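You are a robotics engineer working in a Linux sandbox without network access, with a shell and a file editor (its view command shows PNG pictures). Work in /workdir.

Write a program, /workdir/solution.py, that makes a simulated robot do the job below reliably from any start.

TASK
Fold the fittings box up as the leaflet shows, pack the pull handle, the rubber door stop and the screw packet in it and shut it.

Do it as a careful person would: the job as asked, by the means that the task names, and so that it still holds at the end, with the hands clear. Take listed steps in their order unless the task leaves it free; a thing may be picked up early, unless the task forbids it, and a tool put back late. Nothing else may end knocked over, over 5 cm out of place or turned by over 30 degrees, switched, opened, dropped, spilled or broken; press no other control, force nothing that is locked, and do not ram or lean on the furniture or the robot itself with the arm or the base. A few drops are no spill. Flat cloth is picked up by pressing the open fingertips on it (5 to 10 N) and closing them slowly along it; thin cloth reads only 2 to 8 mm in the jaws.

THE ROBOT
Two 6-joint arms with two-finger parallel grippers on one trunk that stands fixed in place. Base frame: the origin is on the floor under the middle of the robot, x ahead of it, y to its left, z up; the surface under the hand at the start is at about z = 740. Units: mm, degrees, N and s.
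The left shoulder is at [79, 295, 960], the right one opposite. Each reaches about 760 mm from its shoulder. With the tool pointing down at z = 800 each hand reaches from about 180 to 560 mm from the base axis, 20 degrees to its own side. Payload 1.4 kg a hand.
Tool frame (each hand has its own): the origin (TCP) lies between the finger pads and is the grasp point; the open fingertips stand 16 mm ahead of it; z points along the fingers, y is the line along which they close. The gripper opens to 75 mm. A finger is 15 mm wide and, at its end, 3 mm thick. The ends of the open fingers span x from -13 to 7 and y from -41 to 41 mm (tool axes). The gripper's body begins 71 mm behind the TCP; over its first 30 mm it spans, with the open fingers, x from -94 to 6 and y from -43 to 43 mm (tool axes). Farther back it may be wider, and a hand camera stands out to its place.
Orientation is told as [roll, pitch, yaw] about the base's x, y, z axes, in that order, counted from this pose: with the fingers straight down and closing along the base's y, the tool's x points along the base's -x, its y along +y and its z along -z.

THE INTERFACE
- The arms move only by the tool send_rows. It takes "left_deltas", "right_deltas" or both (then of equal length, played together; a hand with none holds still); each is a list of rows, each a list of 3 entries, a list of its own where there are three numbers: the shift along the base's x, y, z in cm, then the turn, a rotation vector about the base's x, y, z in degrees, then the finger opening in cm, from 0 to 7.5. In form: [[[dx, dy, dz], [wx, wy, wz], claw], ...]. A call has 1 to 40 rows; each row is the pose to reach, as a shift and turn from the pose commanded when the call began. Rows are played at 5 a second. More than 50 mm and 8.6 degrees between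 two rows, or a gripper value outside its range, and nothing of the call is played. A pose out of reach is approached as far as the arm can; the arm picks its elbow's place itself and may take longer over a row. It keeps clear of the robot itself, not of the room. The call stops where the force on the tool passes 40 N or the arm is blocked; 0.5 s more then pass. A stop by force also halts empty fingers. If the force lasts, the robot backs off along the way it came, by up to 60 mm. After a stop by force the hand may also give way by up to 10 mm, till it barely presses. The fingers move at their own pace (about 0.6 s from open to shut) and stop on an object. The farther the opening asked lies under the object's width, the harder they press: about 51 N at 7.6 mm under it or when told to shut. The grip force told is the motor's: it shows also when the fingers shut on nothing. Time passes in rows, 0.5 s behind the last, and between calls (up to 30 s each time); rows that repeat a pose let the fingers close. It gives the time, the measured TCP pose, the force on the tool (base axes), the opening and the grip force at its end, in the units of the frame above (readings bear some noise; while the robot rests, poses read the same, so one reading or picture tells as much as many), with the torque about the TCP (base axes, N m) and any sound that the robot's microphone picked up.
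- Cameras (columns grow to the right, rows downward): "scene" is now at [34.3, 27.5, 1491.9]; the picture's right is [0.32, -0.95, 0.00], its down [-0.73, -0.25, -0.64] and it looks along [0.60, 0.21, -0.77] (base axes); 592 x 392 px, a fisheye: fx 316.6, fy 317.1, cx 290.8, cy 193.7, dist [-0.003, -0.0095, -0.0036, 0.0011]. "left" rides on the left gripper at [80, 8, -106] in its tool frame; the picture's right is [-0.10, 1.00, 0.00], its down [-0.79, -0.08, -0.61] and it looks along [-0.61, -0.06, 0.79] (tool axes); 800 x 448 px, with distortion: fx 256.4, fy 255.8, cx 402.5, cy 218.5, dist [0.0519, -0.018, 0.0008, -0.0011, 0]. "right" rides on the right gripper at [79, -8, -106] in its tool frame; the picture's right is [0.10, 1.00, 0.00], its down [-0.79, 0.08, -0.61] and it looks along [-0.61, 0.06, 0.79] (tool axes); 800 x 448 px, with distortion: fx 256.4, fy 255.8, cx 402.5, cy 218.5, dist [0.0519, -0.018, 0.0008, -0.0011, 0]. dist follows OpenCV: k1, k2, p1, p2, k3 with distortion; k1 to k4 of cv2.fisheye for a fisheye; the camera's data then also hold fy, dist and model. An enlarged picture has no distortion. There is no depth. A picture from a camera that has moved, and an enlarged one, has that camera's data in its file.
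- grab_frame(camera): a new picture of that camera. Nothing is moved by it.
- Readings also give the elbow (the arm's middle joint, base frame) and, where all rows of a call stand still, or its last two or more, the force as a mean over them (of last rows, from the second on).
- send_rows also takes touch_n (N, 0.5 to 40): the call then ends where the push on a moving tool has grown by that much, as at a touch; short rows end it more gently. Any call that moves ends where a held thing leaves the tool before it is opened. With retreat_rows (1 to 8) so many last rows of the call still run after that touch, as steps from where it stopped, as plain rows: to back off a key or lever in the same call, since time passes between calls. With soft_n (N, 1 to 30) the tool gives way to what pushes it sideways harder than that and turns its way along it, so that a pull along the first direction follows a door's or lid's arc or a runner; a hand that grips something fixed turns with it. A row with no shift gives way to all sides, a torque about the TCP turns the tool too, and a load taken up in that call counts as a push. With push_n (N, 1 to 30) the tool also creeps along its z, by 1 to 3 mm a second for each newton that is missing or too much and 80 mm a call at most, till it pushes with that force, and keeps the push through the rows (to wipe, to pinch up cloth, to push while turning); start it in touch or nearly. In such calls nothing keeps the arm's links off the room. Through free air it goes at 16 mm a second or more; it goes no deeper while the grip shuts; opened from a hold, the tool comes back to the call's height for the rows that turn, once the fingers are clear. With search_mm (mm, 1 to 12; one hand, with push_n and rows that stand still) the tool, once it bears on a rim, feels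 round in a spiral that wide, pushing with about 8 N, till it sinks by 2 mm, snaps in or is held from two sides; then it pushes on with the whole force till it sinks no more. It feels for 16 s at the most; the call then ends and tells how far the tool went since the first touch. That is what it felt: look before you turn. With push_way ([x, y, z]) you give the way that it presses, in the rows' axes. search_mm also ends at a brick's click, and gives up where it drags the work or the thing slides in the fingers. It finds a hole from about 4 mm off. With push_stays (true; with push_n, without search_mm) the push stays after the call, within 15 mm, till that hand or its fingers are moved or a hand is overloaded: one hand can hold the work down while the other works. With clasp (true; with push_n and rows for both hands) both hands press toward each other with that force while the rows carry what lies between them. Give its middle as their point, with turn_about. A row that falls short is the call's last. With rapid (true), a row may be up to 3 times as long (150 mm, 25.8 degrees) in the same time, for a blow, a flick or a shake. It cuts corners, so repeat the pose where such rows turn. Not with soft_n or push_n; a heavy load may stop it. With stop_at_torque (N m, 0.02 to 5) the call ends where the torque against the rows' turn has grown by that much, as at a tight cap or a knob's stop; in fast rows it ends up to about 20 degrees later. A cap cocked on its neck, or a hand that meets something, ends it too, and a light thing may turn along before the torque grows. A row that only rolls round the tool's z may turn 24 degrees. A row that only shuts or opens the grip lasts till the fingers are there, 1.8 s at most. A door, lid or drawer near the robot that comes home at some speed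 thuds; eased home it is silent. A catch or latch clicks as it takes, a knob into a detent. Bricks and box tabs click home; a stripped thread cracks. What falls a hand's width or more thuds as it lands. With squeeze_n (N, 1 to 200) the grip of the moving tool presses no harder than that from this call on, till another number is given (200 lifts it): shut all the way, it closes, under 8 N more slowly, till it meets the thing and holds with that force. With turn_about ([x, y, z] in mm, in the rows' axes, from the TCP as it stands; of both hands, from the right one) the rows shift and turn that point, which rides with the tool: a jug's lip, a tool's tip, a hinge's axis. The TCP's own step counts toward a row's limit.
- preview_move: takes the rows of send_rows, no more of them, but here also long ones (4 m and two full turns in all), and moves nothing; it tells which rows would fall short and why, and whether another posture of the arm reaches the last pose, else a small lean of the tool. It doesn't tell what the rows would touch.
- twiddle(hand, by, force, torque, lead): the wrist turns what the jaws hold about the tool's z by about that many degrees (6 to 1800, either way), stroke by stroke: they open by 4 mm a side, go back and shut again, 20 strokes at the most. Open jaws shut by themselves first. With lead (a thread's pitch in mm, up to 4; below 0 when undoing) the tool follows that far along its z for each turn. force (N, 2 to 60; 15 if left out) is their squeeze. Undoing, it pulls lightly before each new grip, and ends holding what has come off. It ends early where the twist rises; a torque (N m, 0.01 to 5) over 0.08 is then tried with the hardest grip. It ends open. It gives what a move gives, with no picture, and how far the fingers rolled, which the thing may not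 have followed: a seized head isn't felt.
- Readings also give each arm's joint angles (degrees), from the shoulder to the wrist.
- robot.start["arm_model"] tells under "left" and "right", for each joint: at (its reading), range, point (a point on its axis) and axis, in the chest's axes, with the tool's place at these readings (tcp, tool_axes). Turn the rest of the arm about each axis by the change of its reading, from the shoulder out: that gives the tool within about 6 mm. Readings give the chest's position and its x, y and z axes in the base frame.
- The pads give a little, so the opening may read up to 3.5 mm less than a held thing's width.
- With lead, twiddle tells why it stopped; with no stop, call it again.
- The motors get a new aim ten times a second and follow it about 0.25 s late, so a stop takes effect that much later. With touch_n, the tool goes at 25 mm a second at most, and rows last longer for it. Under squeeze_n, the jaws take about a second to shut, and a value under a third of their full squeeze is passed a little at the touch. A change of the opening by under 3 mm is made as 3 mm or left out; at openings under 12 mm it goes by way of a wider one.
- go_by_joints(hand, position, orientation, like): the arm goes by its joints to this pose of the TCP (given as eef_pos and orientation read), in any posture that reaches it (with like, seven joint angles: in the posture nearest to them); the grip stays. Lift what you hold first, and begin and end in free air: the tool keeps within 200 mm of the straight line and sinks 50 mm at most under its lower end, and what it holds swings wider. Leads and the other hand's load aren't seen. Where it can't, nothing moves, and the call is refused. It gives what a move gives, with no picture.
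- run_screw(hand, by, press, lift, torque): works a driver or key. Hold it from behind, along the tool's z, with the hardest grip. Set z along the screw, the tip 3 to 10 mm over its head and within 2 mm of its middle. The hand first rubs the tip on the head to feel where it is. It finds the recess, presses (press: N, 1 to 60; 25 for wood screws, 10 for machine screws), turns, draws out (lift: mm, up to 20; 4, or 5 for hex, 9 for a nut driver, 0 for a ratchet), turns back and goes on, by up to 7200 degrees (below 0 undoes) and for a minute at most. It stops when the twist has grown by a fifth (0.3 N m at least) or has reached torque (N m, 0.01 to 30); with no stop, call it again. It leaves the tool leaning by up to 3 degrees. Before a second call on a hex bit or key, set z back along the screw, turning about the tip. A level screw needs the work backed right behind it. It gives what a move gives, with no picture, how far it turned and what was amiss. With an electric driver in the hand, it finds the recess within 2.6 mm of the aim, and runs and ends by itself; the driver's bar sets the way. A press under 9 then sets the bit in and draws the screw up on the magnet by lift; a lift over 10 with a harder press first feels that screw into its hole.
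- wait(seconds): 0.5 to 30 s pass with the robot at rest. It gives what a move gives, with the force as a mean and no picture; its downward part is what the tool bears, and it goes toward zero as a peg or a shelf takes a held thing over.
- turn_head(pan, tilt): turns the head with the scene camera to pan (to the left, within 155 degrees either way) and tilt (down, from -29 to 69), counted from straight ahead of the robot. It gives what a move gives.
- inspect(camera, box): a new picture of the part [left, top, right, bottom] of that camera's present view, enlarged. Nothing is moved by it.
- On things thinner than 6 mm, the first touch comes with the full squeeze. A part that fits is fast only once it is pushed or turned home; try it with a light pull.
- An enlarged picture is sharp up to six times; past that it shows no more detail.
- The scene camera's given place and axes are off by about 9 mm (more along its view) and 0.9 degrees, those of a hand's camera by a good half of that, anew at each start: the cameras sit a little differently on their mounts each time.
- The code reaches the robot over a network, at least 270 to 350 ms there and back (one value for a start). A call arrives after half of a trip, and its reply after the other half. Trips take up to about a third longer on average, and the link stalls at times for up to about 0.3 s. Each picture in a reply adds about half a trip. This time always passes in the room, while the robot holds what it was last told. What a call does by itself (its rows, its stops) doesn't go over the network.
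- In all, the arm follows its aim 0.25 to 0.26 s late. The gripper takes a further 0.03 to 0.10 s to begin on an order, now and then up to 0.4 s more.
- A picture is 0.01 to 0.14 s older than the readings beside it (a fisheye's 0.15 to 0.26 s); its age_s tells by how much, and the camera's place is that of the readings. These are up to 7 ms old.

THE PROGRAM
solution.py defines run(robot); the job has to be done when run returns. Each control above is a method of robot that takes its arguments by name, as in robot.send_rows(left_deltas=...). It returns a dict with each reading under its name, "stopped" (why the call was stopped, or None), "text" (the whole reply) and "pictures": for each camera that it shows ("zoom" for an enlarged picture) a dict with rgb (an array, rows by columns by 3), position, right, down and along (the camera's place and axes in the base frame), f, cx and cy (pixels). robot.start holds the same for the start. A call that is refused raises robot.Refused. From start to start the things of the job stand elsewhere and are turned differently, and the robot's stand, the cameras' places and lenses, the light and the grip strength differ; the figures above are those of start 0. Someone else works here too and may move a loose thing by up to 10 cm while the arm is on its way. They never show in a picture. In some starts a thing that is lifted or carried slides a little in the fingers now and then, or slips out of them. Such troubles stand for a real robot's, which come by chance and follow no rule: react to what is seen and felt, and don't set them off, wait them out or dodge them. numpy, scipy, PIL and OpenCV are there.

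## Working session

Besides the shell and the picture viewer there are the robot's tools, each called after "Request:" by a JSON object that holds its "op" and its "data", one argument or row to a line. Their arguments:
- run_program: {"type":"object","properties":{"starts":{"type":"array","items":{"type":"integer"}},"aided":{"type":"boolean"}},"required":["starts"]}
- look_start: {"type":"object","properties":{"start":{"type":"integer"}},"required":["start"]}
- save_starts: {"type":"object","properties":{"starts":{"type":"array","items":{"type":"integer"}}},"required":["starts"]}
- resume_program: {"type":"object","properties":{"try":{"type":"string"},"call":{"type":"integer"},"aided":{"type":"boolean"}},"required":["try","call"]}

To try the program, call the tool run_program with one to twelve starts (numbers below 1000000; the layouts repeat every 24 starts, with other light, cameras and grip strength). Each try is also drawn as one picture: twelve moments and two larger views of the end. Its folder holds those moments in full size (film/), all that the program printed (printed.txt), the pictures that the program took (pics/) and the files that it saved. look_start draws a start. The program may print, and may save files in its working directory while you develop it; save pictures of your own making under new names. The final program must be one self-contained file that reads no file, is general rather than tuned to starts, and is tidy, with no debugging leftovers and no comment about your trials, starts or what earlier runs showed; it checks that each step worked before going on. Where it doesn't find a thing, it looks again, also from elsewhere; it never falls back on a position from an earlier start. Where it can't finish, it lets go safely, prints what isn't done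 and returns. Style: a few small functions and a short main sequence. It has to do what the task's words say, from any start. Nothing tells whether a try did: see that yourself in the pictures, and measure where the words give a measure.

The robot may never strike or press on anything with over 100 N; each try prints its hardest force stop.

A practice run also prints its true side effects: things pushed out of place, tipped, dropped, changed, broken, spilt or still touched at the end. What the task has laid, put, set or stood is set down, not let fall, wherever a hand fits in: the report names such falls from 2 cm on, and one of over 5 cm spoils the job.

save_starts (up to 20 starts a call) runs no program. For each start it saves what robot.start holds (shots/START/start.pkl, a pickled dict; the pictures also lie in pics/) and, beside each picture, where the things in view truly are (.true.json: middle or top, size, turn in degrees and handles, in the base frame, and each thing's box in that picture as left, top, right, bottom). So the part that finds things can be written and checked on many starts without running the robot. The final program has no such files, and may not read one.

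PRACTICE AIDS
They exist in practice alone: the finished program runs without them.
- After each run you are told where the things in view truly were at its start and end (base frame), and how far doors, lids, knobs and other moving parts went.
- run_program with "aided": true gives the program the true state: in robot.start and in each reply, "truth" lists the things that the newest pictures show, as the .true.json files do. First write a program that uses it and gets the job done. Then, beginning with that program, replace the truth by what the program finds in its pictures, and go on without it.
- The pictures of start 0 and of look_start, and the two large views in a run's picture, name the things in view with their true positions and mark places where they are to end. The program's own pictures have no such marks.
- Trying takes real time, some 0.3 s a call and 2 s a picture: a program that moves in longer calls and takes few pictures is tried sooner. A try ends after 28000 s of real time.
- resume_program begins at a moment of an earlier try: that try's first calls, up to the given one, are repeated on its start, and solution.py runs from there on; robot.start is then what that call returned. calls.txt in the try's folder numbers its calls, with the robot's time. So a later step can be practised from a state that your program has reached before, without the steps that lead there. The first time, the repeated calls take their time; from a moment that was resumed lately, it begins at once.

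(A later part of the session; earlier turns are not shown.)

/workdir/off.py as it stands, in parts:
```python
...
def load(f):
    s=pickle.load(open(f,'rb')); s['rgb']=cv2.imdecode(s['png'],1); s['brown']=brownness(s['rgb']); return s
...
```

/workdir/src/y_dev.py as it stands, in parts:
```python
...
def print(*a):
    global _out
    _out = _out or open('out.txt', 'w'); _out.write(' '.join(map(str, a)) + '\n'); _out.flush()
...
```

```bash
cd /workdir && cat src/c_rig.py
```

```text
# ---------------------------------------------------------------- moving

AT, HEAD, LEAN, GAP, PAD, FORCE = slice(0, 3), 3, slice(4, 6), 6, 7, slice(8, 11)


def key(at=None, head=None, lean=None, gap=None, pad=None, force=(0, 0, 0)):
    """A waypoint in box axes; what is left out stays as it is.

    at: the place of the fingertips' middle, or of the point that lies pad mm from it along the tool's y;
    head: the heading of the hand's camera side; lean: degrees that the fingers point toward u and v;
    force: what the fingertip is to press with."""
    values = np.full(11, np.nan)
    for index, value in ((AT, at), (HEAD, head), (LEAN, lean), (GAP, gap), (PAD, pad), (FORCE, force)):
        if value is not None:
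            values[index] = value
    return values


def attitude(head, lean):
    return turn([lean[1], -lean[0], 0]) @ turn((head - 180) * Z) @ DOWN


def head_and_lean(frame):
    lean = unit(frame[:2, 2]) * np.degrees(np.arccos(np.clip(-frame[2, 2], -1, 1)))
    side = turn([-lean[1], lean[0], 0]) @ frame[:, 0]
    return np.degrees(np.arctan2(side[1], side[0])) % 360, lean


def pace(ways, speed):
    """Rows along waypoints (waypoint, hand, value) that start, round corners and end gently."""
    legs = (np.diff(ways, axis=0) * [1, 1, 1, 3.5, 5, 5, 0.3, 1, 2, 2, 2])
    marks = np.r_[0, np.cumsum(np.linalg.norm(legs, axis=2).max(1) + 0.01)]
    bends = np.linalg.norm(np.diff(unit(legs.reshape(len(legs), -1)), axis=0), axis=1)
    allowed = np.r_[4, 6 / (bends + 0.01), 1]
    gone = [0]
    while gone[-1] < marks[-1] or len(gone) % 10 != 1:
        limit = np.sqrt(allowed**2 + np.where(marks > gone[-1], 14, 28) * abs(marks - gone[-1])).min()
        gone.append(gone[-1] + min(speed, limit) / 10)
    rows = np.apply_along_axis(lambda values: np.interp(gone[10::10], marks, values), 0, ways)
    rows[..., GAP] = ways[np.minimum(np.searchsorted(marks, gone[10::10]), len(ways) - 1), :, GAP]
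    return rows


class Rig:
    """The robot, moved in box axes with its friction, softness and reading errors made up for."""

    def __init__(self, robot):
        self.robot, self.reply, self.belief = robot, robot.start, None
        self.command = {hand: read_joints(self.reply, hand) for hand in SIDE}
        self.aim = dict(self.command)
        self.ways = {hand: np.zeros(6) for hand in SIDE}
        self.last = {hand: key(gap=self.reply[hand + "_finger_gap"], pad=0) for hand in SIDE}

    def as_key(self, hand, q, gap, pad):
        origin, axes = self.belief.frame()
        tcp, frame = tool_pose(hand, q + self.belief.joint_error(hand, q, self.ways[hand]))
        frame = axes.T @ frame * [1, self.belief.mirror, 1]
        at = (tcp - origin) @ axes + frame @ (TIP + pad * Y)
        return key(at, *head_and_lean(frame), gap, pad, self.last[hand][FORCE])

    def gap(self, hand):
        return self.reply[hand + "_finger_gap"]

    def where(self, hand, pad=None):
        """Where the fingertip has got to."""
        pad = self.last[hand][PAD] if pad is None else pad
        return self.as_key(hand, read_joints(self.reply, hand), self.gap(hand), pad)[AT]

    def motor_aim(self, hand, row):
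        """The motor angles of a row, and how much more they need to press with its force."""
        origin, axes = self.belief.frame()
        frame, point = axes @ attitude(row[HEAD], row[LEAN]), origin + axes @ row[AT]
        q = joint_angles(hand, point - frame @ (TIP + row[PAD] * Y), frame * [1, self.belief.mirror, 1])
        lever = levers(hand, q, point)
        press = lever @ axes @ row[FORCE] / STIFFNESS
        press /= max(1, np.linalg.norm(press @ lever) / 0.128)
        return q - self.belief.joint_error(hand, q, self.ways[hand]), np.degrees(press)

    def move(self, ways, speed=40, hold=0, **options):
        """Takes each hand of ways through its waypoints, all in step."""
        count, tracks = max(map(len, ways.values())), []
        for hand, keys in ways.items():
            pad = self.last[hand][PAD] if np.isnan(keys[0][PAD]) else keys[0][PAD]
            track = [self.as_key(hand, self.aim[hand], self.last[hand][GAP], pad)]
            for waypoint in keys + keys[-1:] * (count - len(keys)):
                track.append(np.where(np.isnan(waypoint), track[-1], waypoint))
            tracks.append(track)
            self.aim[hand] = read_joints(self.reply, hand)
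        rows = []
        for row in pace(np.swapaxes(tracks, 0, 1), speed):
            rows.append({})
            for hand, values in zip(ways, row):
                q, press = self.motor_aim(hand, values)
                self.ways[hand] = np.clip(self.ways[hand] + (q - self.aim[hand]) / 0.1, -1, 1)
                self.aim[hand], self.last[hand] = q, values
                load = weight_torques(hand, q)
                drag = (FRICTION + 0.14 * abs(load)) * self.ways[hand] - 0.033 * load
                rows[-1][hand] = np.r_[self.allowed(hand, q + press + drag), values[GAP]]
        return self.play(rows + rows[-1:] * hold, options)

    def allowed(self, hand, q):
        """The nearest angles that keep within the joints' ranges and ahead of the trunk."""
        tcp, frame = tool_pose(hand, q)
        short = max(228 - tcp[0], 172 - tcp[0] - 85 * frame[0, 0])
        if short > 0 and tcp[2] < TABLE + 90:
            lever = levers(hand, q, tcp + frame @ TIP) @ X
            q = q + np.degrees(lever / STIFFNESS * short / 1000 / (lever**2 @ (1 / STIFFNESS)))
        return np.clip(q, [-150, -90, 17, -86, -86, -116], [150, 110, 170, 86, 86, 116])

    def delta(self, hand, start, row):
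        (p0, frame0), (p1, frame1) = tool_pose(hand, start), tool_pose(hand, row)
        return [list((p1 - p0) / 10), list(turn_of(frame1 @ frame0.T)), float(np.clip(row[6] / 10, 0, 7.5))]

    def play(self, rows, options):
        fine = [{hand: np.r_[self.command[hand], row[6]] for hand, row in rows[0].items()}]
        for row in rows:
            before = fine[-1]
            steps = [self.delta(hand, before[hand], row[hand]) for hand in row]
            count = 1 + int(max(max(np.linalg.norm(s[0]) / 4.7, np.linalg.norm(s[1]) / 8.2) for s in steps))
            fine += [{hand: before[hand] + (row[hand] - before[hand]) * (k + 1) / count for hand in row}
                     for k in range(count)]
        for first in range(1, len(fine), 40):
            batch = fine[first:first + 40]
            deltas = {hand + "_deltas": [self.delta(hand, self.command[hand], row[hand]) for row in batch]
                      for hand in batch[0]}
            self.reply = self.robot.send_rows(**deltas, **options)
            self.command.update({hand: row[:6] for hand, row in batch[-1].items()})
            if "commanded pose is now the measured" in self.reply["text"]:
                pinning = {hand: [self.last[hand].copy()] for hand in SIDE
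                           if hand not in batch[0] and self.last[hand][FORCE].any()}
                for hand in SIDE:
                    self.command[hand] = self.aim[hand] = read_joints(self.reply, hand)
                    self.last[hand][FORCE] = 0
                if pinning:
                    self.move(pinning, 12)
                return False
            if "out of reach" in self.reply["text"]:
                for hand in batch[0]:
                    self.settle(hand)
                return False
        return True

    def settle(self, hand):
        """Makes the pose that a hand has got to its commanded one."""
        self.command[hand] = self.aim[hand] = read_joints(self.reply, hand)
        self.last[hand][FORCE] = 0
        self.reply = self.robot.go_by_joints(hand=hand, position=list(self.reply[hand + "_eef_pos"]),
                                             orientation=list(self.reply[hand + "_orientation"]))

    def insist(self, hand, way, most):
        """Pushes harder along way, up to most newtons, till the fingertip gets to its last waypoint."""
        for _ in range(4):
            goal, force = self.last[hand][AT], self.last[hand][FORCE]
            short = (goal - self.where(hand)) @ way
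            if short < 3 or force @ way >= most:
                break
            self.move({hand: [key(goal, force=force + way * np.clip(short / 3, 1, 3))]}, 16)

    def shoot(self, name):
        reply = self.robot.grab_frame(camera=name)
        shot = dict(reply["pictures"][name], name=name)
        shot["axes"] = np.array([shot[k] for k in ("right", "down", "along")])
        shot["joints"] = {hand: (read_joints(self.reply, hand), self.ways[hand]) for hand in SIDE}
        shot["gaps"] = {hand: self.gap(hand) for hand in SIDE}
        shot["brown"] = brownness(shot["rgb"])
        return shot
```

```bash
cd /workdir && cat src/d_fold.py src/e9.py src/y_dev.py src/z_run.py
```

```text
# ---------------------------------------------------------------- folding

def on_panel(name, flat, angles):
    """Where a point of the flat blank lies at these folds, and its panel's axes."""
    frame, shift = fold(angles)[name]
    return frame @ flat + shift, frame


def hold(rig, hand, at, lean, press=22):
    """Pins the card to the table with shut fingers."""
    at = np.array([*at, CARD])
    rig.move({hand: [key(at + 80 * Z, 180, (0, lean), 0, 0), key(at + 10 * Z)]})
    rig.move({hand: [key(at), key(force=-press * Z)]}, 12)


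def withdraw(rig, hand, *further):
    """Eases off and lifts a hand clear of the box."""
    at = rig.where(hand)
    rig.move({hand: [key(at + 3 * Z), key([*at[:2], max(90, at[2] + 30)]), *further]})


def outer_pad(head, way, gap):
    return np.sign(attitude(head, (0, 0))[:, 1] @ way) * gap / 2


def rolled(head, lean, way, angle):
    """The heading and lean of a hand that has turned with a panel by this angle."""
    return head_and_lean(turn(np.cross(way, Z) * angle) @ attitude(head, lean))


def start_fold(rig, hand, edge, way, depth, head, lean, roll=47):
    """Catches a flat panel's edge with one finger, pins the card behind its crease with the other and rolls it up."""
    at, gap, press = np.array([*edge, CARD]) - (depth + 7) * way, depth + 15, -23 * Z - 4 * way
    pad = -outer_pad(head, way, gap)
    for tilt in (-2, -1, -3, -2, 0):
        rig.move({hand: [key(at + 70 * Z, *rolled(head, lean, way, tilt), gap, pad), key(at + 10 * Z)]})
        rig.move({hand: [key(at), key(force=press), key(gap=0, force=press)]}, 10, hold=3, squeeze_n=19); g0 = rig.gap(hand)
        rig.move({hand: [key(at + 4 * way, *rolled(head, lean, way, angle), pad=pad * depth / gap, force=press + (Z + 0.4 * way) * angle / 5)
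                         for angle in np.linspace(0, roll, 5)]}, 28, hold=1)
        caught = rig.gap(hand) > depth - 14
        truth(rig, hand, tag=f'{tilt} gap {g0} {rig.gap(hand)}')
        rig.move({hand: [key(at + 4 * way + 3 * Z), key(gap=gap, pad=pad), key(at + 45 * Z, head, lean)]})
        if caught:
            return
    raise Failed("a panel's edge could not be lifted")


def bend(rig, hand, name, edge, poses, force, head, lean, wedge=2):
    """Takes a panel's raised edge with the inside of the outer finger and carries it through these folds."""
    way, path = PANELS[name][2], []
    for share, angles in zip(np.linspace(0, 1, len(poses)), poses):
        at, frame = on_panel(name, [*edge, 0], angles)
        tilt = -wedge * max(0, 1 - 2.5 * share)
        pose, finger = rolled(head, lean, way, tilt), turn(np.cross(way, Z) * tilt) @ Z
        at = at - 2 * frame @ way - 10 * (finger if frame[:, 2] @ finger > 0 else frame @ way)
        path.append(key([*at[:2], max(at[2], 2)], *pose, force=frame[:, 2] * force * (0.25 + 0.75 * share)))
    at = path[0][AT] + (11 + wedge / 5) * way
    rig.move({hand: [key(at + 35 * Z, path[0][HEAD], path[0][LEAN], 70, outer_pad(head, way, 70)), key(at)]})
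    rig.move({hand: path}, 14, hold=1)
    rig.insist(hand, unit(path[-1][FORCE]), 2 * force)
    truth(rig, hand)
    back = [key(waypoint[AT] + 2 * Z) for waypoint in path[-2:len(path) * 2 // 5 - 1:-1]]
    rig.move({hand: back + [key(back[-1][AT] + 10 * way), key(back[-1][AT] + 10 * way + 55 * Z)]}, 14)


def sweep(name, first, last):
    return [{name: angle} for angle in np.linspace(first, last, 10)]


def fold_ear(rig, hand, name, head, lean):
    """Swings a standing ear in with the shut fingers."""
    parent, (u, v), way, _ = PANELS[name]
    path = []
    for angle, side in zip((-35, 0, 25, 50, 75, 100, 125, 150), (75, 75, 75, 75, 77, 81, 86, 90)):
        at, _ = on_panel(name, np.array([np.sign(u) * 128, v, -5]) + 40 * way, {parent: side, name: angle})
        path.append(key(at, force=-0.7 * way * (angle > 0)))
    at = path[0][AT]
    rig.move({hand: [key(at + 60 * Z, head, lean, 0, 0), key(at)]})
    rig.move({hand: path[1:]}, 16, hold=1)
    truth(rig, hand)
    rig.move({hand: [key(path[5][AT]), key(path[3][AT]), key(path[2][AT] + 60 * Z)]}, 25)


def front_poses(*stages):
    steps = [np.linspace(a, b, 4)[:3] for a, b in zip(stages, stages[1:])] + [stages[-1:]]
    return [dict(zip(("front", "top", "inner"), angles)) for angles in np.concatenate(steps)]


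def roll_over(rig, hand):
    """Carries the inner wall over the ears with one finger and squeezes it home against the other."""
    path = [on_panel("inner", [-15, -166, 0], angles) for angles in front_poses((28, 30, 30), (55, 44, 44), (63, 58, 58), (70, 66, 66))]
    path = [key(at, force=number / 3 * frame[:, 2]) for number, (at, frame) in enumerate(path)]
    rig.move({hand: [key(path[0][AT] + 40 * Z, 180, (0, 0), 56, 30), key(path[0][AT])]})
    for i in (0, 4, 7):
        rig.move({hand: path[i:i + 4 - (i > 0)]}, 14); truth(rig, hand)
    for front, angle in ((70, 66), (79, 74), (86, 82), (90, 90)):
        angles = {"front": front, "top": angle, "inner": angle}
        at, frame = on_panel("inner", [-15, -166, 0], angles)
        gap = at[1] - on_panel("top", [0, -125.7, 0], angles)[0][1]
        rig.move({hand: [key(at - gap / 2 * Y, gap=gap, pad=0, force=-3 * Z)]}, 14, squeeze_n=35)
        truth(rig, hand)
    rig.move({hand: [key(gap=0, force=-6 * Z)]}, hold=3); truth(rig, hand)
    rig.move({hand: [key(gap=50)]}, hold=1); truth(rig, hand)
    withdraw(rig, hand)
def sides(rig, F, L):
    hold(rig, L, (-15, 55), -38)
    for n, s, lean in (('far side', 1, (0, 20)), ('near side', -1, (0, 5))):
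        start_fold(rig, F, (s * 150.5, -50), s * X, 49, 270, lean); need(rig, F, **{short(n): 12})
        bend(rig, F, n, (s * 150.5, -50), sweep(n, 22, 148), 7, 270, lean); need(rig, F, **{short(n): 60})
def ears(rig, F, L):
    for n in ('near', 'far'):
        fold_ear(rig, F, n + ' front ear', 110, (5, 10)); need(rig, F, **{n[0] + 'fe': 50})
    withdraw(rig, F, key((0, -120, 110), 180, (0, 30)))
    withdraw(rig, L, key((0, 140, 110), 180, (0, -20)))
    hold(rig, F, (-15, -10), 28, 12)
    for n in ('near', 'far'):
        fold_ear(rig, L, n + ' back ear', 235, (12, -15)); need(rig, L, **{n[0] + 'be': 50})
    withdraw(rig, L, key((0, 140, 110), 180, (0, -20)))
    withdraw(rig, F, key((0, -180, 110), 180, (0, 0))); truth(rig, 'scene', adopt=True)
def front(rig, F, L):
    hold(rig, L, (-25, 48), -30)
    start_fold(rig, F, (-25, -178), -Y, 50, 180, (0, 0), 38); need(rig, F)
    bend(rig, F, 'inner', (-20, -178), front_poses((0, 5, 5), (15, 25, 25), (27, 45, 45), (52, 62, 62)), 3, 180, (0, 0), 35); need(rig, F, front=30)
def over(rig, F, L):
    roll_over(rig, F); truth(rig, F, 'scene', adopt=True)
STEPS = [sides, ears, front, over]
# ---- development hooks
import os, pickle, time, builtins, json
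np.set_printoptions(suppress=True, precision=1, linewidth=220)
_out = None
def print(*a):
    global _out
    _out = _out or open('out.txt', 'w'); _out.write(' '.join(map(str, a)) + '\n'); _out.flush()
def startno(): return int(os.getcwd().split('start')[-1].split('_')[0])
class Tap:
    def __init__(s, robot, n=0): s._r = robot; s.n = n; s.start = robot.start; s.Refused = robot.Refused; s.T = {}; s.fresh = {}
    def __getattr__(s, name):
        def call(**kw):
            r = getattr(s._r, name)(**kw); s.n += 1
            if name in ('grab_frame', 'inspect') and r.get('truth'):
                s.fresh = {t['name']: t for t in r['truth']}; s.T.update(s.fresh)
            if name in ('send_rows', 'go_by_joints'):
                extra = [l for l in r['text'].split('\n') if not l.startswith(('t:', 'left_', 'right_', 'chest', 'head', 'truth', 'stops so far')) and 'joints allow' not in l]
                if extra or r['stopped']: print('NOTE', s.n, [e[:260] for e in extra])
            return r
        return call
def true_name(n, mirror):
    n = n.replace('far', 'right' if mirror > 0 else 'left').replace('near', 'left' if mirror > 0 else 'right').replace('wing', 'lid wing')
    return 'fittings box ' + {'front': 'front wall', 'top': 'wall top', 'inner': 'inner wall', 'back': 'back wall', 'flap': 'lid flap'}.get(n, n)
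def short(n): return ''.join(w[0] for w in n.split()) if ' ' in n else n
def true_place(T, mirror):
    b = T['fittings box']; yaw = (b['yaw'] + 90) % 180 - 90
    return np.array([*b['centre'][:2], yaw])
def true_angles(T, mirror): return {n: T[true_name(n, mirror)]['now'] for n in CREASES if true_name(n, mirror) in T}
_allowed = Rig.allowed; _warn = [0]
def allowed(s, hand, q):
    c = _allowed(s, hand, q)
    if abs(c - q).max() > .5 and _warn[0] != s.robot.n: _warn[0] = s.robot.n; print('CLIP', s.robot.n + 1, hand, q)
    return c
Rig.allowed = allowed
_S = np.array([[0, 0, 7, 3, 4], [0, -12, -5, -43, 19], [0, -96, 15, -72, 10], [0, -88, -54, -89, 14], [0, -11, 13, -81, 16], [0, -18, -19, -89, 8], [0, -38, -3, -127, 6], [0, 85, -2, -117, 9], [0, 32, 4, -119, 2], [1, 2, -8, -25, 39], [1, 30, -3, -4, 28], [1, -65, -11, 1, 29], [2, -2, 7, 0, 65], [2, -1, 2, -60, 33], [2, 0, 0, -130, 35]], float)
def clearance(qs):
    C = []
    for h, sg in SIDE.items():
        q = qs[h]; p, a, R = chain(h, q); f = _S[:, 0].astype(int)
        Rs = np.array([R, turn(q[0] * Z) @ turn(sum(q[1:4]) * Y), turn(q[0] * Z) @ turn(sum(q[1:3]) * Y)])
        C.append(p[[-1, 4, 3]][f] + np.einsum('kij,kj->ki', Rs[f], _S[:, 1:4] * [1, sg, 1]))
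    return (np.linalg.norm(C[0][:, None] - C[1], axis=2) - _S[:, 4][:, None] - _S[:, 4]).min()
_play = Rig.play
def play(s, rows, options):
    c = min(clearance({**s.command, **r}) for r in rows)
    if c < 25: print('CLOSE', s.robot.n + 1, round(c))
    return _play(s, rows, options)
Rig.play = play
_move = Rig.move
def move(s, ways, *a, **kw):
    r = _move(s, ways, *a, **kw)
    for h in ways:
        k = s.last[h]; F = np.array(s.reply[h + '_force']) @ s.belief.frame()[1]
        pickle.dump((s.robot.n, h, s.aim[h], s.command[h], read_joints(s.reply, h), s.ways[h], k, r), open('moves.pkl', 'ab'))
        if VERBOSE[0]: print(f"{s.robot.n} {h[0]} at={k[AT].round()} o={k[3:6].round()+0} d={(s.where(h) - k[AT]).round()+0} f={k[FORCE].round()+0} F={0-F.round()} g={s.gap(h):.0f}".replace('. ', ' ').replace('.]', ']').replace('  ', ' ').replace('  ', ' ').replace('[ ', '').replace('[', '').replace(']', ''))
    return r
Rig.move = move; VERBOSE = [1]
_shoot = Rig.shoot
def shoot(s, name, *a, **kw):
    shot = _shoot(s, name, *a, **kw); os.makedirs('shots', exist_ok=True)
    pickle.dump({**{k: v for k, v in shot.items() if k not in ('brown', 'rgb')}, 'png': cv2.imencode('.png', shot['rgb'])[1], 'T': s.robot.fresh, 'n': s.robot.n, 'x': s.belief and s.belief.x.copy()}, open(f'shots/{s.robot.n:03d}.pkl', 'wb'))
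    return shot
Rig.shoot = shoot
def truth(rig, *cams, adopt=False, tag=''):
    T = {}
    for c in cams or ('scene',):
        rig.shoot(c); T.update(rig.robot.fresh)
    return tell(rig, T, adopt, tag)
def tell(rig, T, adopt=False, tag=''):
    m = rig.belief.mirror; A = true_angles(T, m)
    print('   T', rig.robot.n, tag, *([true_place(T, m), 'tilt', T['fittings box']['tilt']] if 'fittings box' in T else []), ' '.join(f'{short(n)}={a:.0f}' for n, a in A.items() if abs(a) > .6))
    if adopt:
        B = rig.belief
        if 'fittings box' in T: B.reset(B.part['place'], true_place(T, m), .3)
        for n, a in A.items(): B.reset(B.part['folds'][CREASES.index(n)], a, .3)
    return T
def save(rig, tag):
    d = {k: v for k, v in rig.__dict__.items() if k not in ('robot', 'reply', 'belief')}
    pickle.dump((d, rig.belief.__dict__, rig.robot.n), open(f'ck_{tag}.pkl', 'wb')); print('CHECKPOINT', tag, rig.robot.n)
def restore(robot, folder, tag):
    d, b, n = pickle.load(open(f'/workdir/runs/{folder}/ck_{tag}.pkl', 'rb'))
    rig = Rig(Tap(robot, n)); rig.__dict__.update(d); rig.belief = Belief([0, 0, 0], 1); rig.belief.__dict__.update(b)
    return rig


def setup(robot):
    rig = Rig(Tap(robot)); rig.robot.turn_head(pan=0, tilt=62)
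    rig.shoot('scene'); T = rig.robot.fresh
    m = 1 if abs(T['fittings box']['yaw']) < 90 else -1
    rig.belief = B = Belief(true_place(T, m), m)
    F, L = ('right', 'left')[::m]; rig.F, rig.L = F, L
    for i in range(4):
        o, ax = B.frame(); goal = np.array([GOAL[0], GOAL[1] * m, 740.]); yaw = B.get('place')[2] * m
        if np.linalg.norm(o - goal) < 12 and abs(yaw) < 4: break
        def g(p): return (goal + np.array(p) * [1, m, 1] - o) @ ax
        a, b = np.array([-60, -50, 3]), np.array([-60, 200, 3]); fa, fb = 4 * unit(g(a) - a) - 6 * Z, 4 * unit(g(b) - b) - 6 * Z
        rig.move({F: [key(a + 60 * Z, 200, (0, 0), 20), key(a + 25 * Z)], L: [key(b + 60 * Z, 160, (0, 0), 20), key(b + 25 * Z)]})
        rig.move({F: [key(a), key(force=-6 * Z), key(force=fa), key(g(a), 200 - yaw, force=fa)], L: [key(b), key(force=-6 * Z), key(force=fb), key(g(b), 160 - yaw, force=fb)]}, 8)
        rig.move({F: [key(force=-6 * Z), key(g(a) + 60 * Z)], L: [key(force=-6 * Z), key(g(b) + 60 * Z)]})
        B.reset(B.part['place'], true_place(truth(rig, F, 'scene'), m), .4)
    views = [((-20, -130, 90), 265, (0, 5), (-20, 250, 90), 95, (0, -5)),
             ((-110, -50, 70), 180, (-10, 25), (-110, 190, 70), 180, (-10, -25)),
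             ((20, -70, 50), 285, (-15, 0), (20, 230, 50), 75, (-15, 0)),
             ((-70, -110, 60), 240, (25, -10), (-70, 240, 60), 120, (25, 10)),
             ((-100, -60, 40), 135, (0, 0), (-80, 220, 40), 225, (0, 0)),
             ((-30, -200, 120), 250, (0, 15), (-30, 330, 120), 110, (0, -15))]
    looks = []
    for i, v in enumerate(views):
        rig.move({F: [key(*v[:3], 75)], L: [key(*v[3:], 75)]}, hold=1)
        looks.append([rig.shoot(c) for c in (F, L) + (('scene',) if i == 5 else ())])
    for i in (0, 1): B.learn_mount([l[i] for l in looks])
    for i, shots in enumerate(looks[::-1]):
        r = B.update(shots, (40, 24, 12, 6, 3) if i < 2 else (16, 8, 4, 3)); print('fit', len(r), np.median(abs(r)).round(2), B.get('place'))
    save(rig, 'cal')
    return rig
GOAL = [378, -90]


def need(rig, cam, **low):
    A = true_angles(truth(rig, *cam.split(), adopt=True), rig.belief.mirror)
    for n, a in A.items():
        if a < low.get(short(n), -99) and 'dry' not in os.getcwd(): raise Failed(n)
def run(robot):
    if FROM is None or 'dry' in os.getcwd():
        VERBOSE[0] = 0; rig = setup(robot); VERBOSE[0] = 1; steps = STEPS
    else:
        rig = restore(robot, *FROM); names = ['cal'] + [f.__name__ for f in STEPS]; steps = STEPS[names.index(FROM[1]):]
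    for f in steps:
        VERBOSE[0] = int(f.__name__ not in QUIET)
        try: f(rig, rig.F, rig.L)
        except Failed as e: print('FAILED', e); return
        save(rig, f.__name__)
        if f.__name__ == TO: break
```

```bash
cd /workdir && cat src/b_sight.py && cat dry.py off.py && ls runs | tail -5
```

```text
# ---------------------------------------------------------------- seeing

def project(camera, points):
    """Pixels of points given in the base frame."""
    ray = (np.atleast_2d(points) - camera["position"]) @ np.array([camera[k] for k in ("right", "down", "along")]).T
    x, y = (ray[:, :2] / np.maximum(ray[:, 2:], 0.3 * np.linalg.norm(ray, axis=1, keepdims=True))).T
    r2, k = x * x + y * y + 1e-12, camera.get("dist")
    if camera.get("model") == "fisheye":
        t = np.arctan(np.sqrt(r2))
        scale = t * np.polyval([*k[::-1], 1], t * t) / np.sqrt(r2)
        x, y = x * scale, y * scale
    elif k is not None:
        r2 = np.minimum(r2, 3.5)
        scale = 1 + k[0] * r2 + k[1] * r2**2 + k[4] * r2**3
        x, y = (x * scale + 2 * k[2] * x * y + k[3] * (r2 + 2 * x * x),
                y * scale + 2 * k[3] * x * y + k[2] * (r2 + 2 * y * y))
    return np.c_[camera["cx"] + camera["f"] * x, camera["cy"] + camera.get("fy", camera["f"]) * y]


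def sample(image, pixels):
    return map_coordinates(image, [pixels[..., 1], pixels[..., 0]], order=1, mode="nearest")


def brownness(rgb):
    smooth = cv2.GaussianBlur(rgb.astype(np.float32), (0, 0), 0.7)
    return smooth[..., 0] - smooth[..., 2]


def dark_tip(brown, near):
    """The upper end of a finger that stands against card near this pixel, or NaN."""
    x, y = (near - 32).astype(int)
    patch = cv2.resize(brown[y:y + 64, x:x + 64], None, fx=5, fy=5, interpolation=cv2.INTER_CUBIC)
    card = np.percentile(patch, 75)
    labels = cv2.connectedComponents((patch < 0.55 * card).astype(np.uint8))[1]
    rows, columns = np.nonzero(labels == 1 + np.bincount(labels[-1], minlength=2)[1:].argmax())
    if card < 30 or not len(rows) or rows.min() < 5 or np.ptp(columns[rows < rows.min() + 30]) > 90:
        return np.full(2, np.nan)
    return np.array([columns[rows < rows.min() + 8].mean(), rows.min()]) / 5 - 0.4 + [x, y]


class Belief:
    """A Kalman filter over the box's place and folds and the errors of the arms and cameras."""

    def __init__(self, place, mirror):
        doubts = {"place": [15, 15, 3], "folds": [0.01] * len(CREASES),
                  "scene mount": [7, 7, 12, 0.8, 0.8, 0.8], "scene shake": [0.3] * 3 + [0.03] * 3}
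        for hand in SIDE:
            doubts.update({hand + " mount": [4, 4, 8, 0.4, 0.4, 0.4], hand + " shake": [1.2] * 3 + [0.2] * 3,
                           hand + " offset": [1, 1.5, 1, 2, 2, 2], hand + " sag": [0.1] * 6,
                           hand + " play": [0.15] * 6})
        ends = np.cumsum([len(d) for d in doubts.values()])
        self.part = {name: np.arange(end - len(d), end) for (name, d), end in zip(doubts.items(), ends)}
        self.prior = np.concatenate(list(doubts.values()))
        self.x, self.spread, self.mirror = np.zeros(ends[-1]), np.diag(self.prior**2), mirror
        self.x[self.part["place"]] = place

    def get(self, name):
        return self.x[self.part[name]]

    def frame(self):
        """The box's origin and axes in the base frame; left-handed when the lid lies to the right."""
        x, y, yaw = self.get("place")
        return np.array([x, y, TABLE]), turn(yaw * Z) * [1, self.mirror, 1]

    def angles(self):
        return dict(zip(CREASES, self.get("folds")))

    def reset(self, index, value, doubt):
        self.x[index] = value
        self.spread[index, :] = self.spread[:, index] = 0
        self.spread[index, index] = np.square(doubt)

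    def joint_error(self, hand, q, ways):
        load = weight_torques(hand, q)
        slack = np.where(abs(load) > 0.1, np.sign(load), -ways)
        return self.get(hand + " offset") + self.get(hand + " sag") * load + self.get(hand + " play") * slack

    def camera(self, shot):
        """The shot with its camera where it truly was."""
        name, position, frame = shot["name"], shot["position"], np.eye(3)
        mount, shake = self.get(name + " mount"), self.get(name + " shake")
        position = position + mount[:3] @ shot["axes"]
        if name in SIDE:
            q, ways = shot["joints"][name]
            told, told_frame = tool_pose(name, q)
            tcp, true_frame = tool_pose(name, q + self.joint_error(name, q, ways))
            frame = turn(shake[3:]) @ true_frame @ told_frame.T
            position = tcp + shake[:3] + frame @ (position - told)
            shot = {**shot, "tcp": tcp + shake[:3], "tool": frame @ told_frame}
        frame = frame @ turn(mount[3:] @ shot["axes"])
        return {**shot, "position": position, **{k: frame @ shot[k] for k in ("right", "down", "along")}}

    def rim(self, flat, panels=RIM_PANEL):
        """Points of the flat blank, folded, in box axes."""
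        frames, shifts = (np.array(a)[panels] for a in zip(*fold(self.angles()).values()))
        return np.einsum("nij,nj->ni", frames, flat) + shifts

    def pixels(self, shot, points):
        origin, axes = self.frame()
        return project(self.camera(shot), origin + points @ axes.T)

    def hidden(self, shot, points):
        """Which points lie behind an arm."""
        balls = []
        for hand, (q, ways) in shot["joints"].items():
            joints, _, frame = chain(hand, q + self.joint_error(hand, q, ways))
            parts = [(-t * 0.3, s * (shot["gaps"][hand] / 2 + t * 0.1), 14 - t, 7 + t * 0.35)
                     for t in range(0, 81, 10) for s in (1, -1)]
            if hand != shot["name"]:
                parts += [(-44, 0, -100, 65), (40, 0, -120, 30), (85, 0, -110, 40)]
                balls += [(a + (b - a) * t, 55) for a, b in zip(joints[:4], joints[1:5]) for t in np.linspace(0, 1, 6)]
            balls += [(joints[-1] + frame @ part[:3], part[3]) for part in parts]
        (origin, axes), eye = self.frame(), self.camera(shot)["position"]
        middles, radii = (np.array(a) for a in zip(*balls))
        rays = origin + points @ axes.T - eye
        share = np.clip(rays @ (middles - eye).T / (rays**2).sum(1)[:, None], 0, 1)
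        return (np.linalg.norm(eye + share[..., None] * rays[:, None] - middles, axis=2) < radii).any(1)

    def edges(self, shot, reach):
        """Finds the box's outline within reach pixels; gives a function for the misfit."""
        (origin, axes), placed = self.frame(), fold(self.angles())
        eye = (self.camera(shot)["position"] - origin) @ axes
        middle, along, outer, upper = (self.pixels(shot, self.rim(RIM_POINT + step))
                                       for step in (0, np.cross(RIM_OUT, Z), RIM_OUT, Z))
        normal = unit((along - middle)[:, ::-1] * [1, -1])
        normal *= np.sign(((outer - middle) * normal).sum(1, keepdims=True))
        flat = RIM_POINT + np.sign(((upper - middle) * normal).sum(1, keepdims=True)) * Z * CARD / 2
        spot = self.pixels(shot, self.rim(flat))
        use = (spot > 4).all(1) & (spot < np.array(shot["brown"].shape[::-1]) - 5).all(1)
        use &= (panel_seen(placed, eye, self.rim(flat + 5 * RIM_OUT)) < 0) & ~self.hidden(shot, self.rim(flat))
        use &= panel_seen(placed, eye, self.rim(flat + 0.5 * RIM_OUT)) < 0
        steps = np.arange(-reach - 1, reach + 1.01, 0.25)
        profile = sample(shot["brown"], spot[:, None] + steps[:, None] * normal[:, None])
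        drop = profile[:, :-8] - profile[:, 8:]
        use &= drop.max(1) > 14
        found = (spot + normal * steps[4:-4][drop.argmax(1)][:, None])[use]
        shot["found"] = found
        return lambda: ((self.pixels(shot, self.rim(flat[use], RIM_PANEL[use])) - found) * normal[use]).sum(1)

    def fingertips(self, shot):
        """Where the open fingertips should show in their own hand's picture."""
        camera, half = self.camera(shot), shot["gaps"][shot["name"]] / 2 + 1
        return project(camera, camera["tcp"] + [[7, -half, 13], [7, half, 13]] @ camera["tool"].T)

    def learn_mount(self, shots):
        """Places a hand's camera by the fingertips that it sees against the card."""
        found = [[dark_tip(shot["brown"], near) for near in self.fingertips(shot)] for shot in shots]
        found = [tips for tips in found if np.isfinite(tips).all()]
        if len(found) > 1:
            start, firmness = self.x.copy(), np.linalg.inv(self.spread)
            for _ in range(3):
                misfit = self.slopes(shots[0], lambda: 2 * (self.fingertips(shots[0]) - np.median(found, 0)).ravel())
                self.solve(start, firmness, [misfit], 1000)

    def update(self, shots, reaches):
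        """Fits the belief to pictures taken at one moment; gives the misfits in pixels."""
        for shot in shots:
            index = self.part[shot["name"] + " shake"]
            self.reset(index, 0, self.prior[index])
        start, firmness = self.x.copy(), np.linalg.inv(self.spread)
        for reach in reaches:
            left = self.solve(start, firmness, [self.slopes(s, self.edges(s, reach)) for s in shots], reach / 5)
        return left

    def solve(self, start, firmness, terms, scale):
        misfit, slopes = (np.concatenate(a) for a in zip(*terms))
        step = np.zeros(len(start))
        for easing in (4, 2, 1, 1, 1):
            weighted = slopes.T / (1 + ((misfit + slopes @ step) / (scale * easing))**2)
            self.spread = np.linalg.inv(firmness + weighted @ slopes)
            step = self.spread @ (firmness @ (start - self.x) - weighted @ misfit)
        self.x += step
        return misfit + slopes @ step

    def slopes(self, shot, misfit):
        here = misfit()
        slopes = np.zeros((len(here), len(self.x)))
        for name, index in self.part.items():
            for i in index if name.split()[0] in ("place", "folds", shot["name"]) and len(here) else ():
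                self.x[i] += 0.01
                slopes[:, i] = (misfit() - here) / 0.01
                self.x[i] -= 0.01
        return here, slopes


"""kinematic dry run: perfect robot, no pictures"""
import sys,os,pickle,numpy as np
os.makedirs('/tmp/dry_start12',exist_ok=True); os.chdir('/tmp/dry_start12')
G={'__name__':'sol'}; exec(open('/workdir/solution.py').read(),G)
from scipy.spatial.transform import Rotation as Ro
sys.path.insert(0,'/workdir'); os.chdir('/workdir'); from summ import things; TT=list(things(12).values()); os.chdir('/tmp/dry_start12')
for t in TT:
    if t['name']=='fittings box': t['centre']=[*G['GOAL'],741]; t['yaw']=0
G['Belief'].update=lambda *a,**k:np.zeros(1); G['Belief'].learn_mount=lambda *a:0
G['Rig'].where=lambda s,h,pad=None:s.as_key(h,s.aim[h],0,s.last[h][7] if pad is None else pad)[:3]
G['Rig'].gap=lambda s,h:max(s.reply[h+'_finger_gap'],0) or 40
class R:
    Refused=Exception
    def __init__(s):
        s.start=pickle.load(open('/workdir/shots/12/start.pkl','rb')); s.r=dict(s.start); s.r['text']='t: 0'
    def send_rows(s,**kw):
        s.r=dict(s.r)
        for h in ('left','right'):
            if h+'_deltas' in kw:
                d=kw[h+'_deltas'][-1]; n=len(kw[h+'_deltas'])
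                s.r[h+'_eef_pos']=np.add(s.r[h+'_eef_pos'],np.array(d[0])*10); s.r[h+'_finger_gap']=d[2]*10
                s.r[h+'_orientation']=(Ro.from_rotvec(d[1],degrees=True)*Ro.from_euler('xyz',s.r[h+'_orientation'],degrees=True)).as_euler('xyz',degrees=True)
        s.r['t']+=n*.2+.9
        return s.r
    def turn_head(s,**k): return s.r
    def wait(s,**k): return s.r
    def grab_frame(s,camera): return {**s.r,'truth':TT}
G['run'](R()); print(''.join(l for l in open('out.txt') if len(sys.argv)>1 or l.startswith(('CLIP','CLOSE','CHECK'))))
"""offline access to the sources"""
import glob,sys
from PIL import Image
for f in ['a_model.py','b_sight.py','c_rig.py']+[g.split('/')[-1] for g in sorted(glob.glob('/workdir/src/d_*.py'))]+['y_dev.py']: exec(compile(open('/workdir/src/'+f).read(),f,'exec'))
del print
def load(f):
    s=pickle.load(open(f,'rb')); s['rgb']=cv2.imdecode(s['png'],1); s['brown']=brownness(s['rgb']); return s
def grid(ims,cols,name='/workdir/m.png'):
    h=max(i.shape[0] for i in ims); w=max(i.shape[1] for i in ims); M=np.zeros((h*-(-len(ims)//cols),w*cols,3),np.uint8)
    for k,i in enumerate(ims): M[k//cols*h:k//cols*h+i.shape[0],k%cols*w:k%cols*w+i.shape[1]]=i
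    Image.fromarray(M).save(name)
026_start18
027_start18
028_start18
029_start18
030_start18
```

```bash
cd /workdir && ls runs/030_start18 runs/030_start18/film runs/030_start18/pics | head -60; cat runs/030_start18/printed.txt | cut -c1-400; cat runs/030_start18/out.txt | cut -c1-200
```

```text
runs/030_start18:
calls.txt
ck_ears.pkl
film
film.png
moves.pkl
out.txt
pics
printed.txt
shots
solution.py

runs/030_start18/film:
00_50s.png
01_61s.png
02_74s.png
03_84s.png
04_100s.png
05_113s.png
06_131s.png
07_145s.png
08_164s.png
09_186s.png
10_206s.png
11_228s.png

runs/030_start18/pics:
078_left.json
078_left.png
082_left.json
082_left.png
084_left.json
084_left.png
088_left.json
088_left.png
091_left.json
091_left.png
100_right.json
100_right.png
103_right.json
103_right.png
106_right.json
106_right.png
109_right.json
109_right.png
112_scene.json
112_scene.png
119_left.json
119_left.png
121_left.json
121_left.png
125_left.json
125_left.png
127_left.json
127_left.png
   T 59  [384.  97.  -1.] tilt 0 fs=77 ns=71 nfe=135
   T 61  [384.  97.  -1.] tilt 0 fs=77 ns=70 nfe=71
   T 64  [384.  97.  -1.] tilt 0 fs=76 ffe=142 ns=70 nfe=71
   T 66  [384.  97.  -1.] tilt 0 fs=74 ffe=76 ns=70 nfe=71
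   T 73  [384.  97.  -1.] tilt 0 fs=74 ffe=74 ns=70 nfe=71 nbe=134
   T 75  [384.  97.  -1.] tilt 0 fs=74 ffe=74 ns=70 nfe=71 nbe=71
   T 78  [384.  97.  -1.] tilt 0 fs=78 ffe=73 fbe=140 ns=70 nfe=71 nbe=71
   T 80  [384.  97.  -1.] tilt 0 fs=74 ffe=73 fbe=75 ns=70 nfe=71 nbe=71
   T 83  [384.  97.  -1.] tilt 0 fs=74 ffe=73 fbe=75 nfe=71
CHECKPOINT ears 83
84 r at=-25 48 13 o=180 0 -30 d=-3 -2 0 f=0 0 0 F=-1 0 -1 g=0
85 r at=-25 48 3 o=180 0 -30 d=-9 4 -6 f=0 0 -22 F=1 -1 -26 g=0
86 l at=-25 -121 13 o=180 0 2 d=-1 1 -1 f=0 0 0 F=-1 2 -1 g=65
87 l at=-25 -121 3 o=180 0 2 d=-4 1 -6 f=0 4 -23 F=1 0 -24 g=58
88 l at=-25 -125 3 o=180 0 -38 d=-5 0 -2 f=0 1 -15 F=2 3 -17 g=48
   T 89 -2 gap 57.5 48.5 [384.  97.  -1.] tilt 0 top=24 inner=19 fs=74 ffe=73 fbe=75 ns=70 nfe=71
90 l at=-25 -121 48 o=180 0 0 d=0 0 -1 f=0 0 0 F=-3 -2 1 g=66
   T 91  [384.  97.  -1.] tilt 0 top=6 inner=4 fs=74 ffe=70 fbe=75 ns=70 nfe=71 nbe=71
92 l at=-20 -188 2 o=180 0 35 d=1 0 0 f=0 0 0 F=-1 -1 -2 g=70
93 l at=-20 -71 50 o=180 0 0 d=2 -19 0 f=0 0 -3 F=3 6 -5 g=70
   T 94  [384.  97.  -1.] tilt 0 front=22 top=98 inner=18 fs=75 ffe=79 fbe=75 ns=72 nfe=81 nbe=71
95 l at=-20 -145 113 o=180 0 0 d=2 -3 1 f=0 0 0 F=0 0 2 g=70
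   T 96  [384.  97.  -1.] tilt 0 front=9 top=52 inner=8 fs=75 ffe=76 fbe=75 ns=72 nfe=71 nbe=71
FAILED front
```

View /workdir/runs/030_start18/film.png

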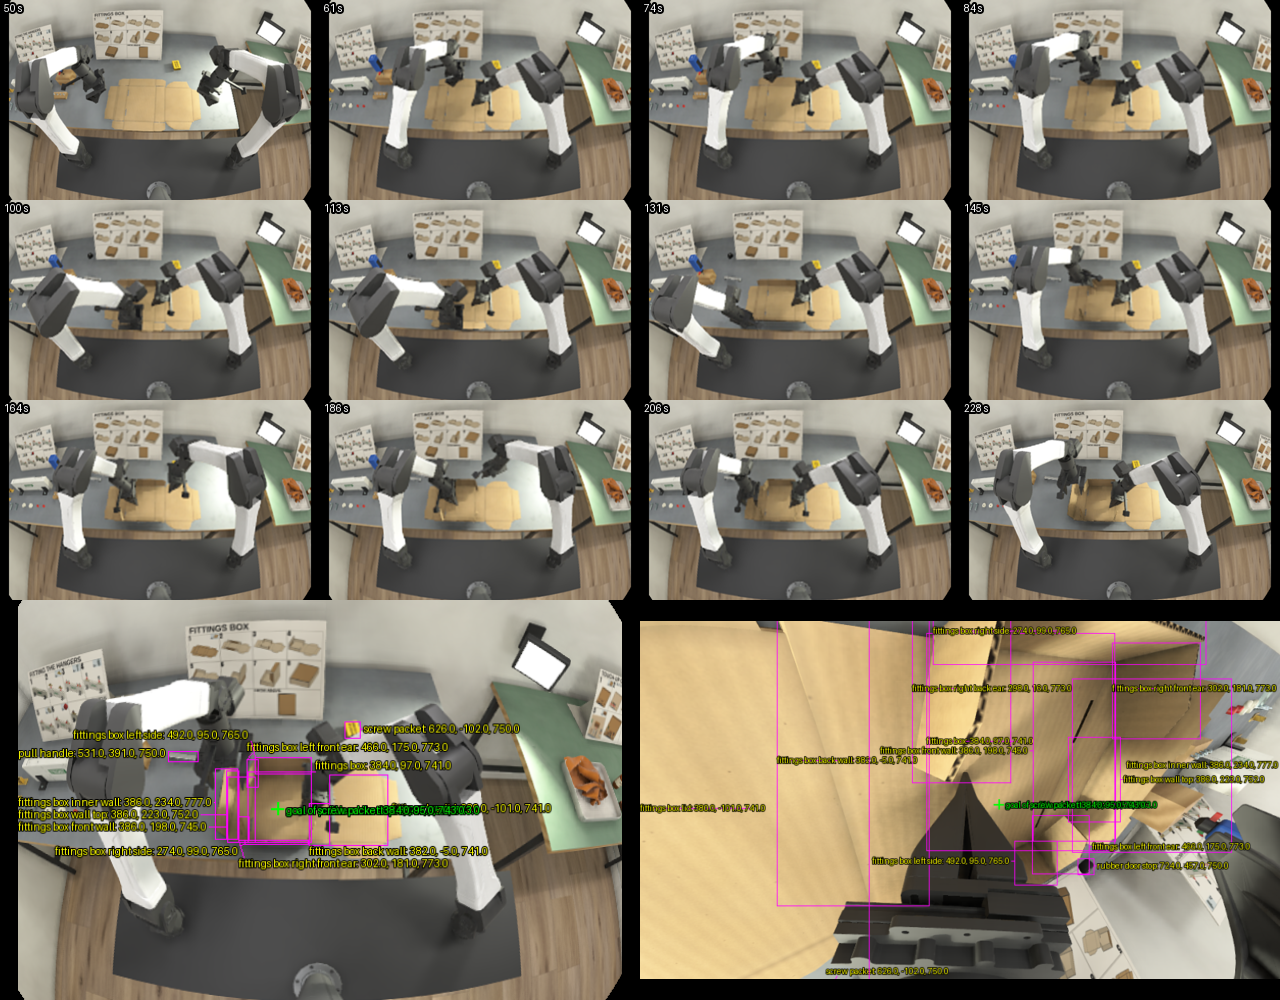

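```bash
cd /workdir && ls dev pics | head -60; cat runs/030_start18/calls.txt | tail -30 | cut -c1-150
```

```text
dev:
base.py
cal.pkl
cal.py
dims.py
e1.py
e2.py
e3.py
e4.py
e5.py
fitk.py
fr.py
mov.py
pnp.py
rect.py
reg.py
tips.py

pics:
67 153.9 s send_rows
68 158.4 s send_rows
69 161.7 s send_rows
70 163.6 s send_rows
71 167.9 s send_rows
72 171.0 s send_rows
73 171.4 s grab_frame
74 174.6 s send_rows
75 174.9 s grab_frame
76 178.8 s send_rows
77 181.9 s send_rows
78 182.3 s grab_frame
79 185.6 s send_rows
80 185.9 s grab_frame
81 190.2 s send_rows
82 194.7 s send_rows
83 195.0 s grab_frame
84 198.2 s send_rows
85 200.3 s send_rows
86 202.9 s send_rows
87 206.2 s send_rows
88 209.4 s send_rows
89 209.8 s grab_frame
90 213.6 s send_rows
91 214.0 s grab_frame
92 217.5 s send_rows
93 222.9 s send_rows
94 223.4 s grab_frame
95 226.8 s send_rows
96 227.2 s grab_frame
```

```bash
cd /workdir && grep -B1 -A2 -E "(fs|ns)=1[2-9][0-9]" runs/0{1,2}*/out.txt | cut -c6-170 | sed 's/_start[0-9]*\/out.txt//' | tail -70; python3 - <<'E'
import pickle,glob
s=pickle.load(open(sorted(glob.glob('/workdir/runs/030_start18/shots/*.pkl'))[-1],'rb'))
for n,t in s['T'].items():
    if 'fittings' in n: print({k:v for k,v in t.items() if k not in('box',)})
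E
```

```text
017-105 t=187 r at=[-109 -28 3] o=[270 -42 0] d=[18.2 7.5 0.7] f=[ -0 -0 -12] F=[ 8 2 -18] g=5.6
017:   T 106  [394. -46.   4.] tilt 0 front=1 fs=11 ns=120
017-CLIP 107 right [ 36.7  70.1  61.7  87.8 -21.5 -61.7]
017-107 t=190 r at=[-89 -20 5] o=[270 -42 -0] d=[-4.5 -1.1 1.8] f=[0 0 0] F=[-7 -2 -0] g=50.2

017-110 t=200 r at=[-108 -27 2] o=[270 -42 0] d=[17.6 7.5 0.7] f=[ -0 -0 -12] F=[ 8 2 -19] g=5.0
017:   T 111  [394. -49.  -1.] tilt 0 fs=1 ns=120
017-112 t=202 r at=[-89 -19 5] o=[270 -42 -0] d=[-0.2 -1.2 1.5] f=[0 0 0] F=[-7 -3 -1] g=49.8
017-   T 113  [395. -50.  -1.] tilt 0 fs=1 ns=68

018-73 l at=-71 -50 24 o=270 -1 20 d=1 -2 3 f=2 0 -4 F=0 2 -12 g=62
018:   T 74 5.0054346875758355 [384.  96.  -2.] tilt 0 ns=141 nfe=-13 nbe=-13
018-75 l at=-82 -52 97 o=269 0 20 d=-1 -1 -1 f=0 0 0 F=0 0 3 g=62
018-   T 76  [384.  96.  -2.] tilt 0 ns=79 nfe=-1 nbe=-1

021-39 l at=67 -50 17 o=270 -1 20 d=6 2 3 f=-4 0 -10 F=-1 2 -12 g=75
021:   T 40  [383.  97.  -1.] tilt 0 fs=142 ffe=-17 fbe=-17
021-41 l at=85 -48 90 o=270 -1 20 d=2 -1 -4 f=0 0 0 F=0 0 3 g=75
021-   T 42  [383.  97.  -1.] tilt 0 fs=81 ffe=-4 fbe=-4

023-   T 34  [383.  96.  -2.] tilt 0 fs=23
023:   T 40  [383.  96.  -1.] tilt 0 fs=138 ffe=-7 fbe=-7
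023-   T 42  [383.  96.  -1.] tilt 0 fs=79 ffe=-1 fbe=-1
023-CLIP 44 left [-44.6  22.7 142.8  14.1   7.8  46.5]

025-47 l at=72 -50 23 o=270 0 20 d=3 -1 0 f=-5 0 -8 F=-11 -2 -4 g=71
025:   T 48  [383.  96.  -1.] tilt 0 fs=138 ffe=-7 fbe=-7
025-49 l at=87 -51 93 o=270 0 20 d=2 -1 1 f=0 0 0 F=0 0 2 g=70
025-   T 50  [382.  96.  -1.] tilt 0 fs=80 ffe=-1 fbe=-1

027-   T 34  [383.  96.  -1.] tilt 0 fs=24
027:   T 38  [383.  96.  -1.] tilt 0 fs=136 ffe=-4 fbe=-4
027-   T 40  [383.  96.  -1.] tilt 0 fs=76 ffe=-1 fbe=-1
027-   T 44 -2 gap 55.2 15.8 [383.  96.  -1.] tilt 0 fs=76 fbe=-1 ns=5

027-   T 51  [383.  96.  -1.] tilt 0 fs=76 fbe=-1 ns=25
027:   T 54  [383.  96.  -1.] tilt 0 fs=76 ffe=-1 fbe=-1 ns=138 nfe=-6 nbe=-6
027-   T 56  [383.  96.  -1.] tilt 0 fs=76 ffe=-1 fbe=-1 ns=73
027-CHECKPOINT sides 56

029-   T 34  [383.  96.  -1.] tilt 0 fs=23
029:   T 38  [383.  96.  -1.] tilt 0 fs=140 ffe=-10 fbe=-10
029-   T 40  [383.  96.  -1.] tilt 0 fs=78
029-   T 44 -2 gap 55.0 15.5 [383.  96.  -1.] tilt 0 fs=78 ns=6

029-   T 51  [383.  97.  -1.] tilt 0 fs=78 ns=25
029:   T 54  [384.  97.  -1.] tilt 0 fs=78 ns=140 nfe=-11 nbe=-11
029-   T 56  [384.  97.  -1.] tilt 0 fs=78 ns=75
029-CHECKPOINT sides 56
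{'name': 'fittings box', 'centre': [384.0, 97.0, 741.0], 'size': [203.0, 153.0, 3.0], 'yaw': 179.0, 'tilt': 0, 'foot_top_z': [740.0, 743.0]}
{'name': 'fittings box inside', 'top': [384.0, 95.0, 743.0], 'size': [176.0, 116.0], 'yaw': 179.0}
{'name': 'fittings box back wall', 'centre': [382.0, -5.0, 741.0], 'moves': 'turns', 'axis': [-1.0, 0.02, 0.0], 'pivot': [382.0, 20.0, 741.0], 'now': 0.0, 'shut_open': [90.0, 0.0]}
{'name': 'fittings box right back ear', 'centre': [298.0, 16.0, 773.0], 'handles': [[318.0, 9.0, 775.0]], 'moves': 'turns', 'axis': [-0.31, 0.01, 0.95], 'pivot': [273.0, 26.0, 765.0], 'now': 71.3, 'shut_open': [90.0, 0.0]}
{'name': 'fittings box inner wall', 'centre': [386.0, 234.0, 777.0], 'handles': [[386.0, 240.0, 792.0]], 'moves': 'turns', 'axis': [1.0, -0.02, 0.0], 'pivot': [386.0, 225.0, 755.0], 'now': 7.6, 'shut_open': [90.0, 0.0]}
{'name': 'fittings box right side', 'centre': [274.0, 99.0, 765.0], 'moves': 'turns', 'axis': [0.02, 1.0, 0.0], 'pivot': [282.0, 99.0, 741.0], 'now': 71.7, 'shut_open': [90.0, 0.0]}
{'name': 'fittings box left back ear', 'centre': [464.0, 15.0, 772.0], 'handles': [[442.0, 10.0, 768.0]], 'moves': 'turns', 'axis': [-0.26, 0.01, -0.97], 'pivot': [490.0, 21.0, 766.0], 'now': 75.0, 'shut_open': [90.0, 0.0]}
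{'name': 'fittings box wall top', 'centre': [386.0, 223.0, 752.0], 'moves': 'turns', 'axis': [1.0, -0.02, 0.0], 'pivot': [386.0, 222.0, 749.0], 'now': 51.5, 'shut_open': [90.0, 0.0]}
{'name': 'fittings box right front ear', 'centre': [302.0, 181.0, 773.0], 'handles': [[324.0, 188.0, 776.0]], 'moves': 'turns', 'axis': [0.31, -0.01, -0.95], 'pivot': [276.0, 172.0, 765.0], 'now': 71.1, 'shut_open': [90.0, 0.0]}
{'name': 'fittings box front wall', 'centre': [386.0, 198.0, 745.0], 'moves': 'turns', 'axis': [1.0, -0.02, 0.0], 'pivot': [385.0, 173.0, 742.0], 'now': 8.6, 'shut_open': [90.0, 0.0]}
{'name': 'fittings box left front ear', 'centre': [466.0, 175.0, 773.0], 'handles': [[442.0, 181.0, 769.0]], 'moves': 'turns', 'axis': [0.26, -0.01, 0.97], 'pivot': [493.0, 168.0, 766.0], 'now': 76.2, 'shut_open': [90.0, 0.0]}
{'name': 'fittings box lid', 'centre': [380.0, -101.0, 741.0], 'moves': 'turns', 'axis': [-1.0, 0.02, 0.0], 'pivot': [381.0, -29.0, 742.0], 'now': -0.0, 'shut_open': [90.0, 0.0]}
{'name': 'fittings box left side', 'centre': [492.0, 95.0, 765.0], 'moves': 'turns', 'axis': [-0.02, -1.0, 0.0], 'pivot': [485.0, 95.0, 741.0], 'now': 74.8, 'shut_open': [90.0, 0.0]}
```

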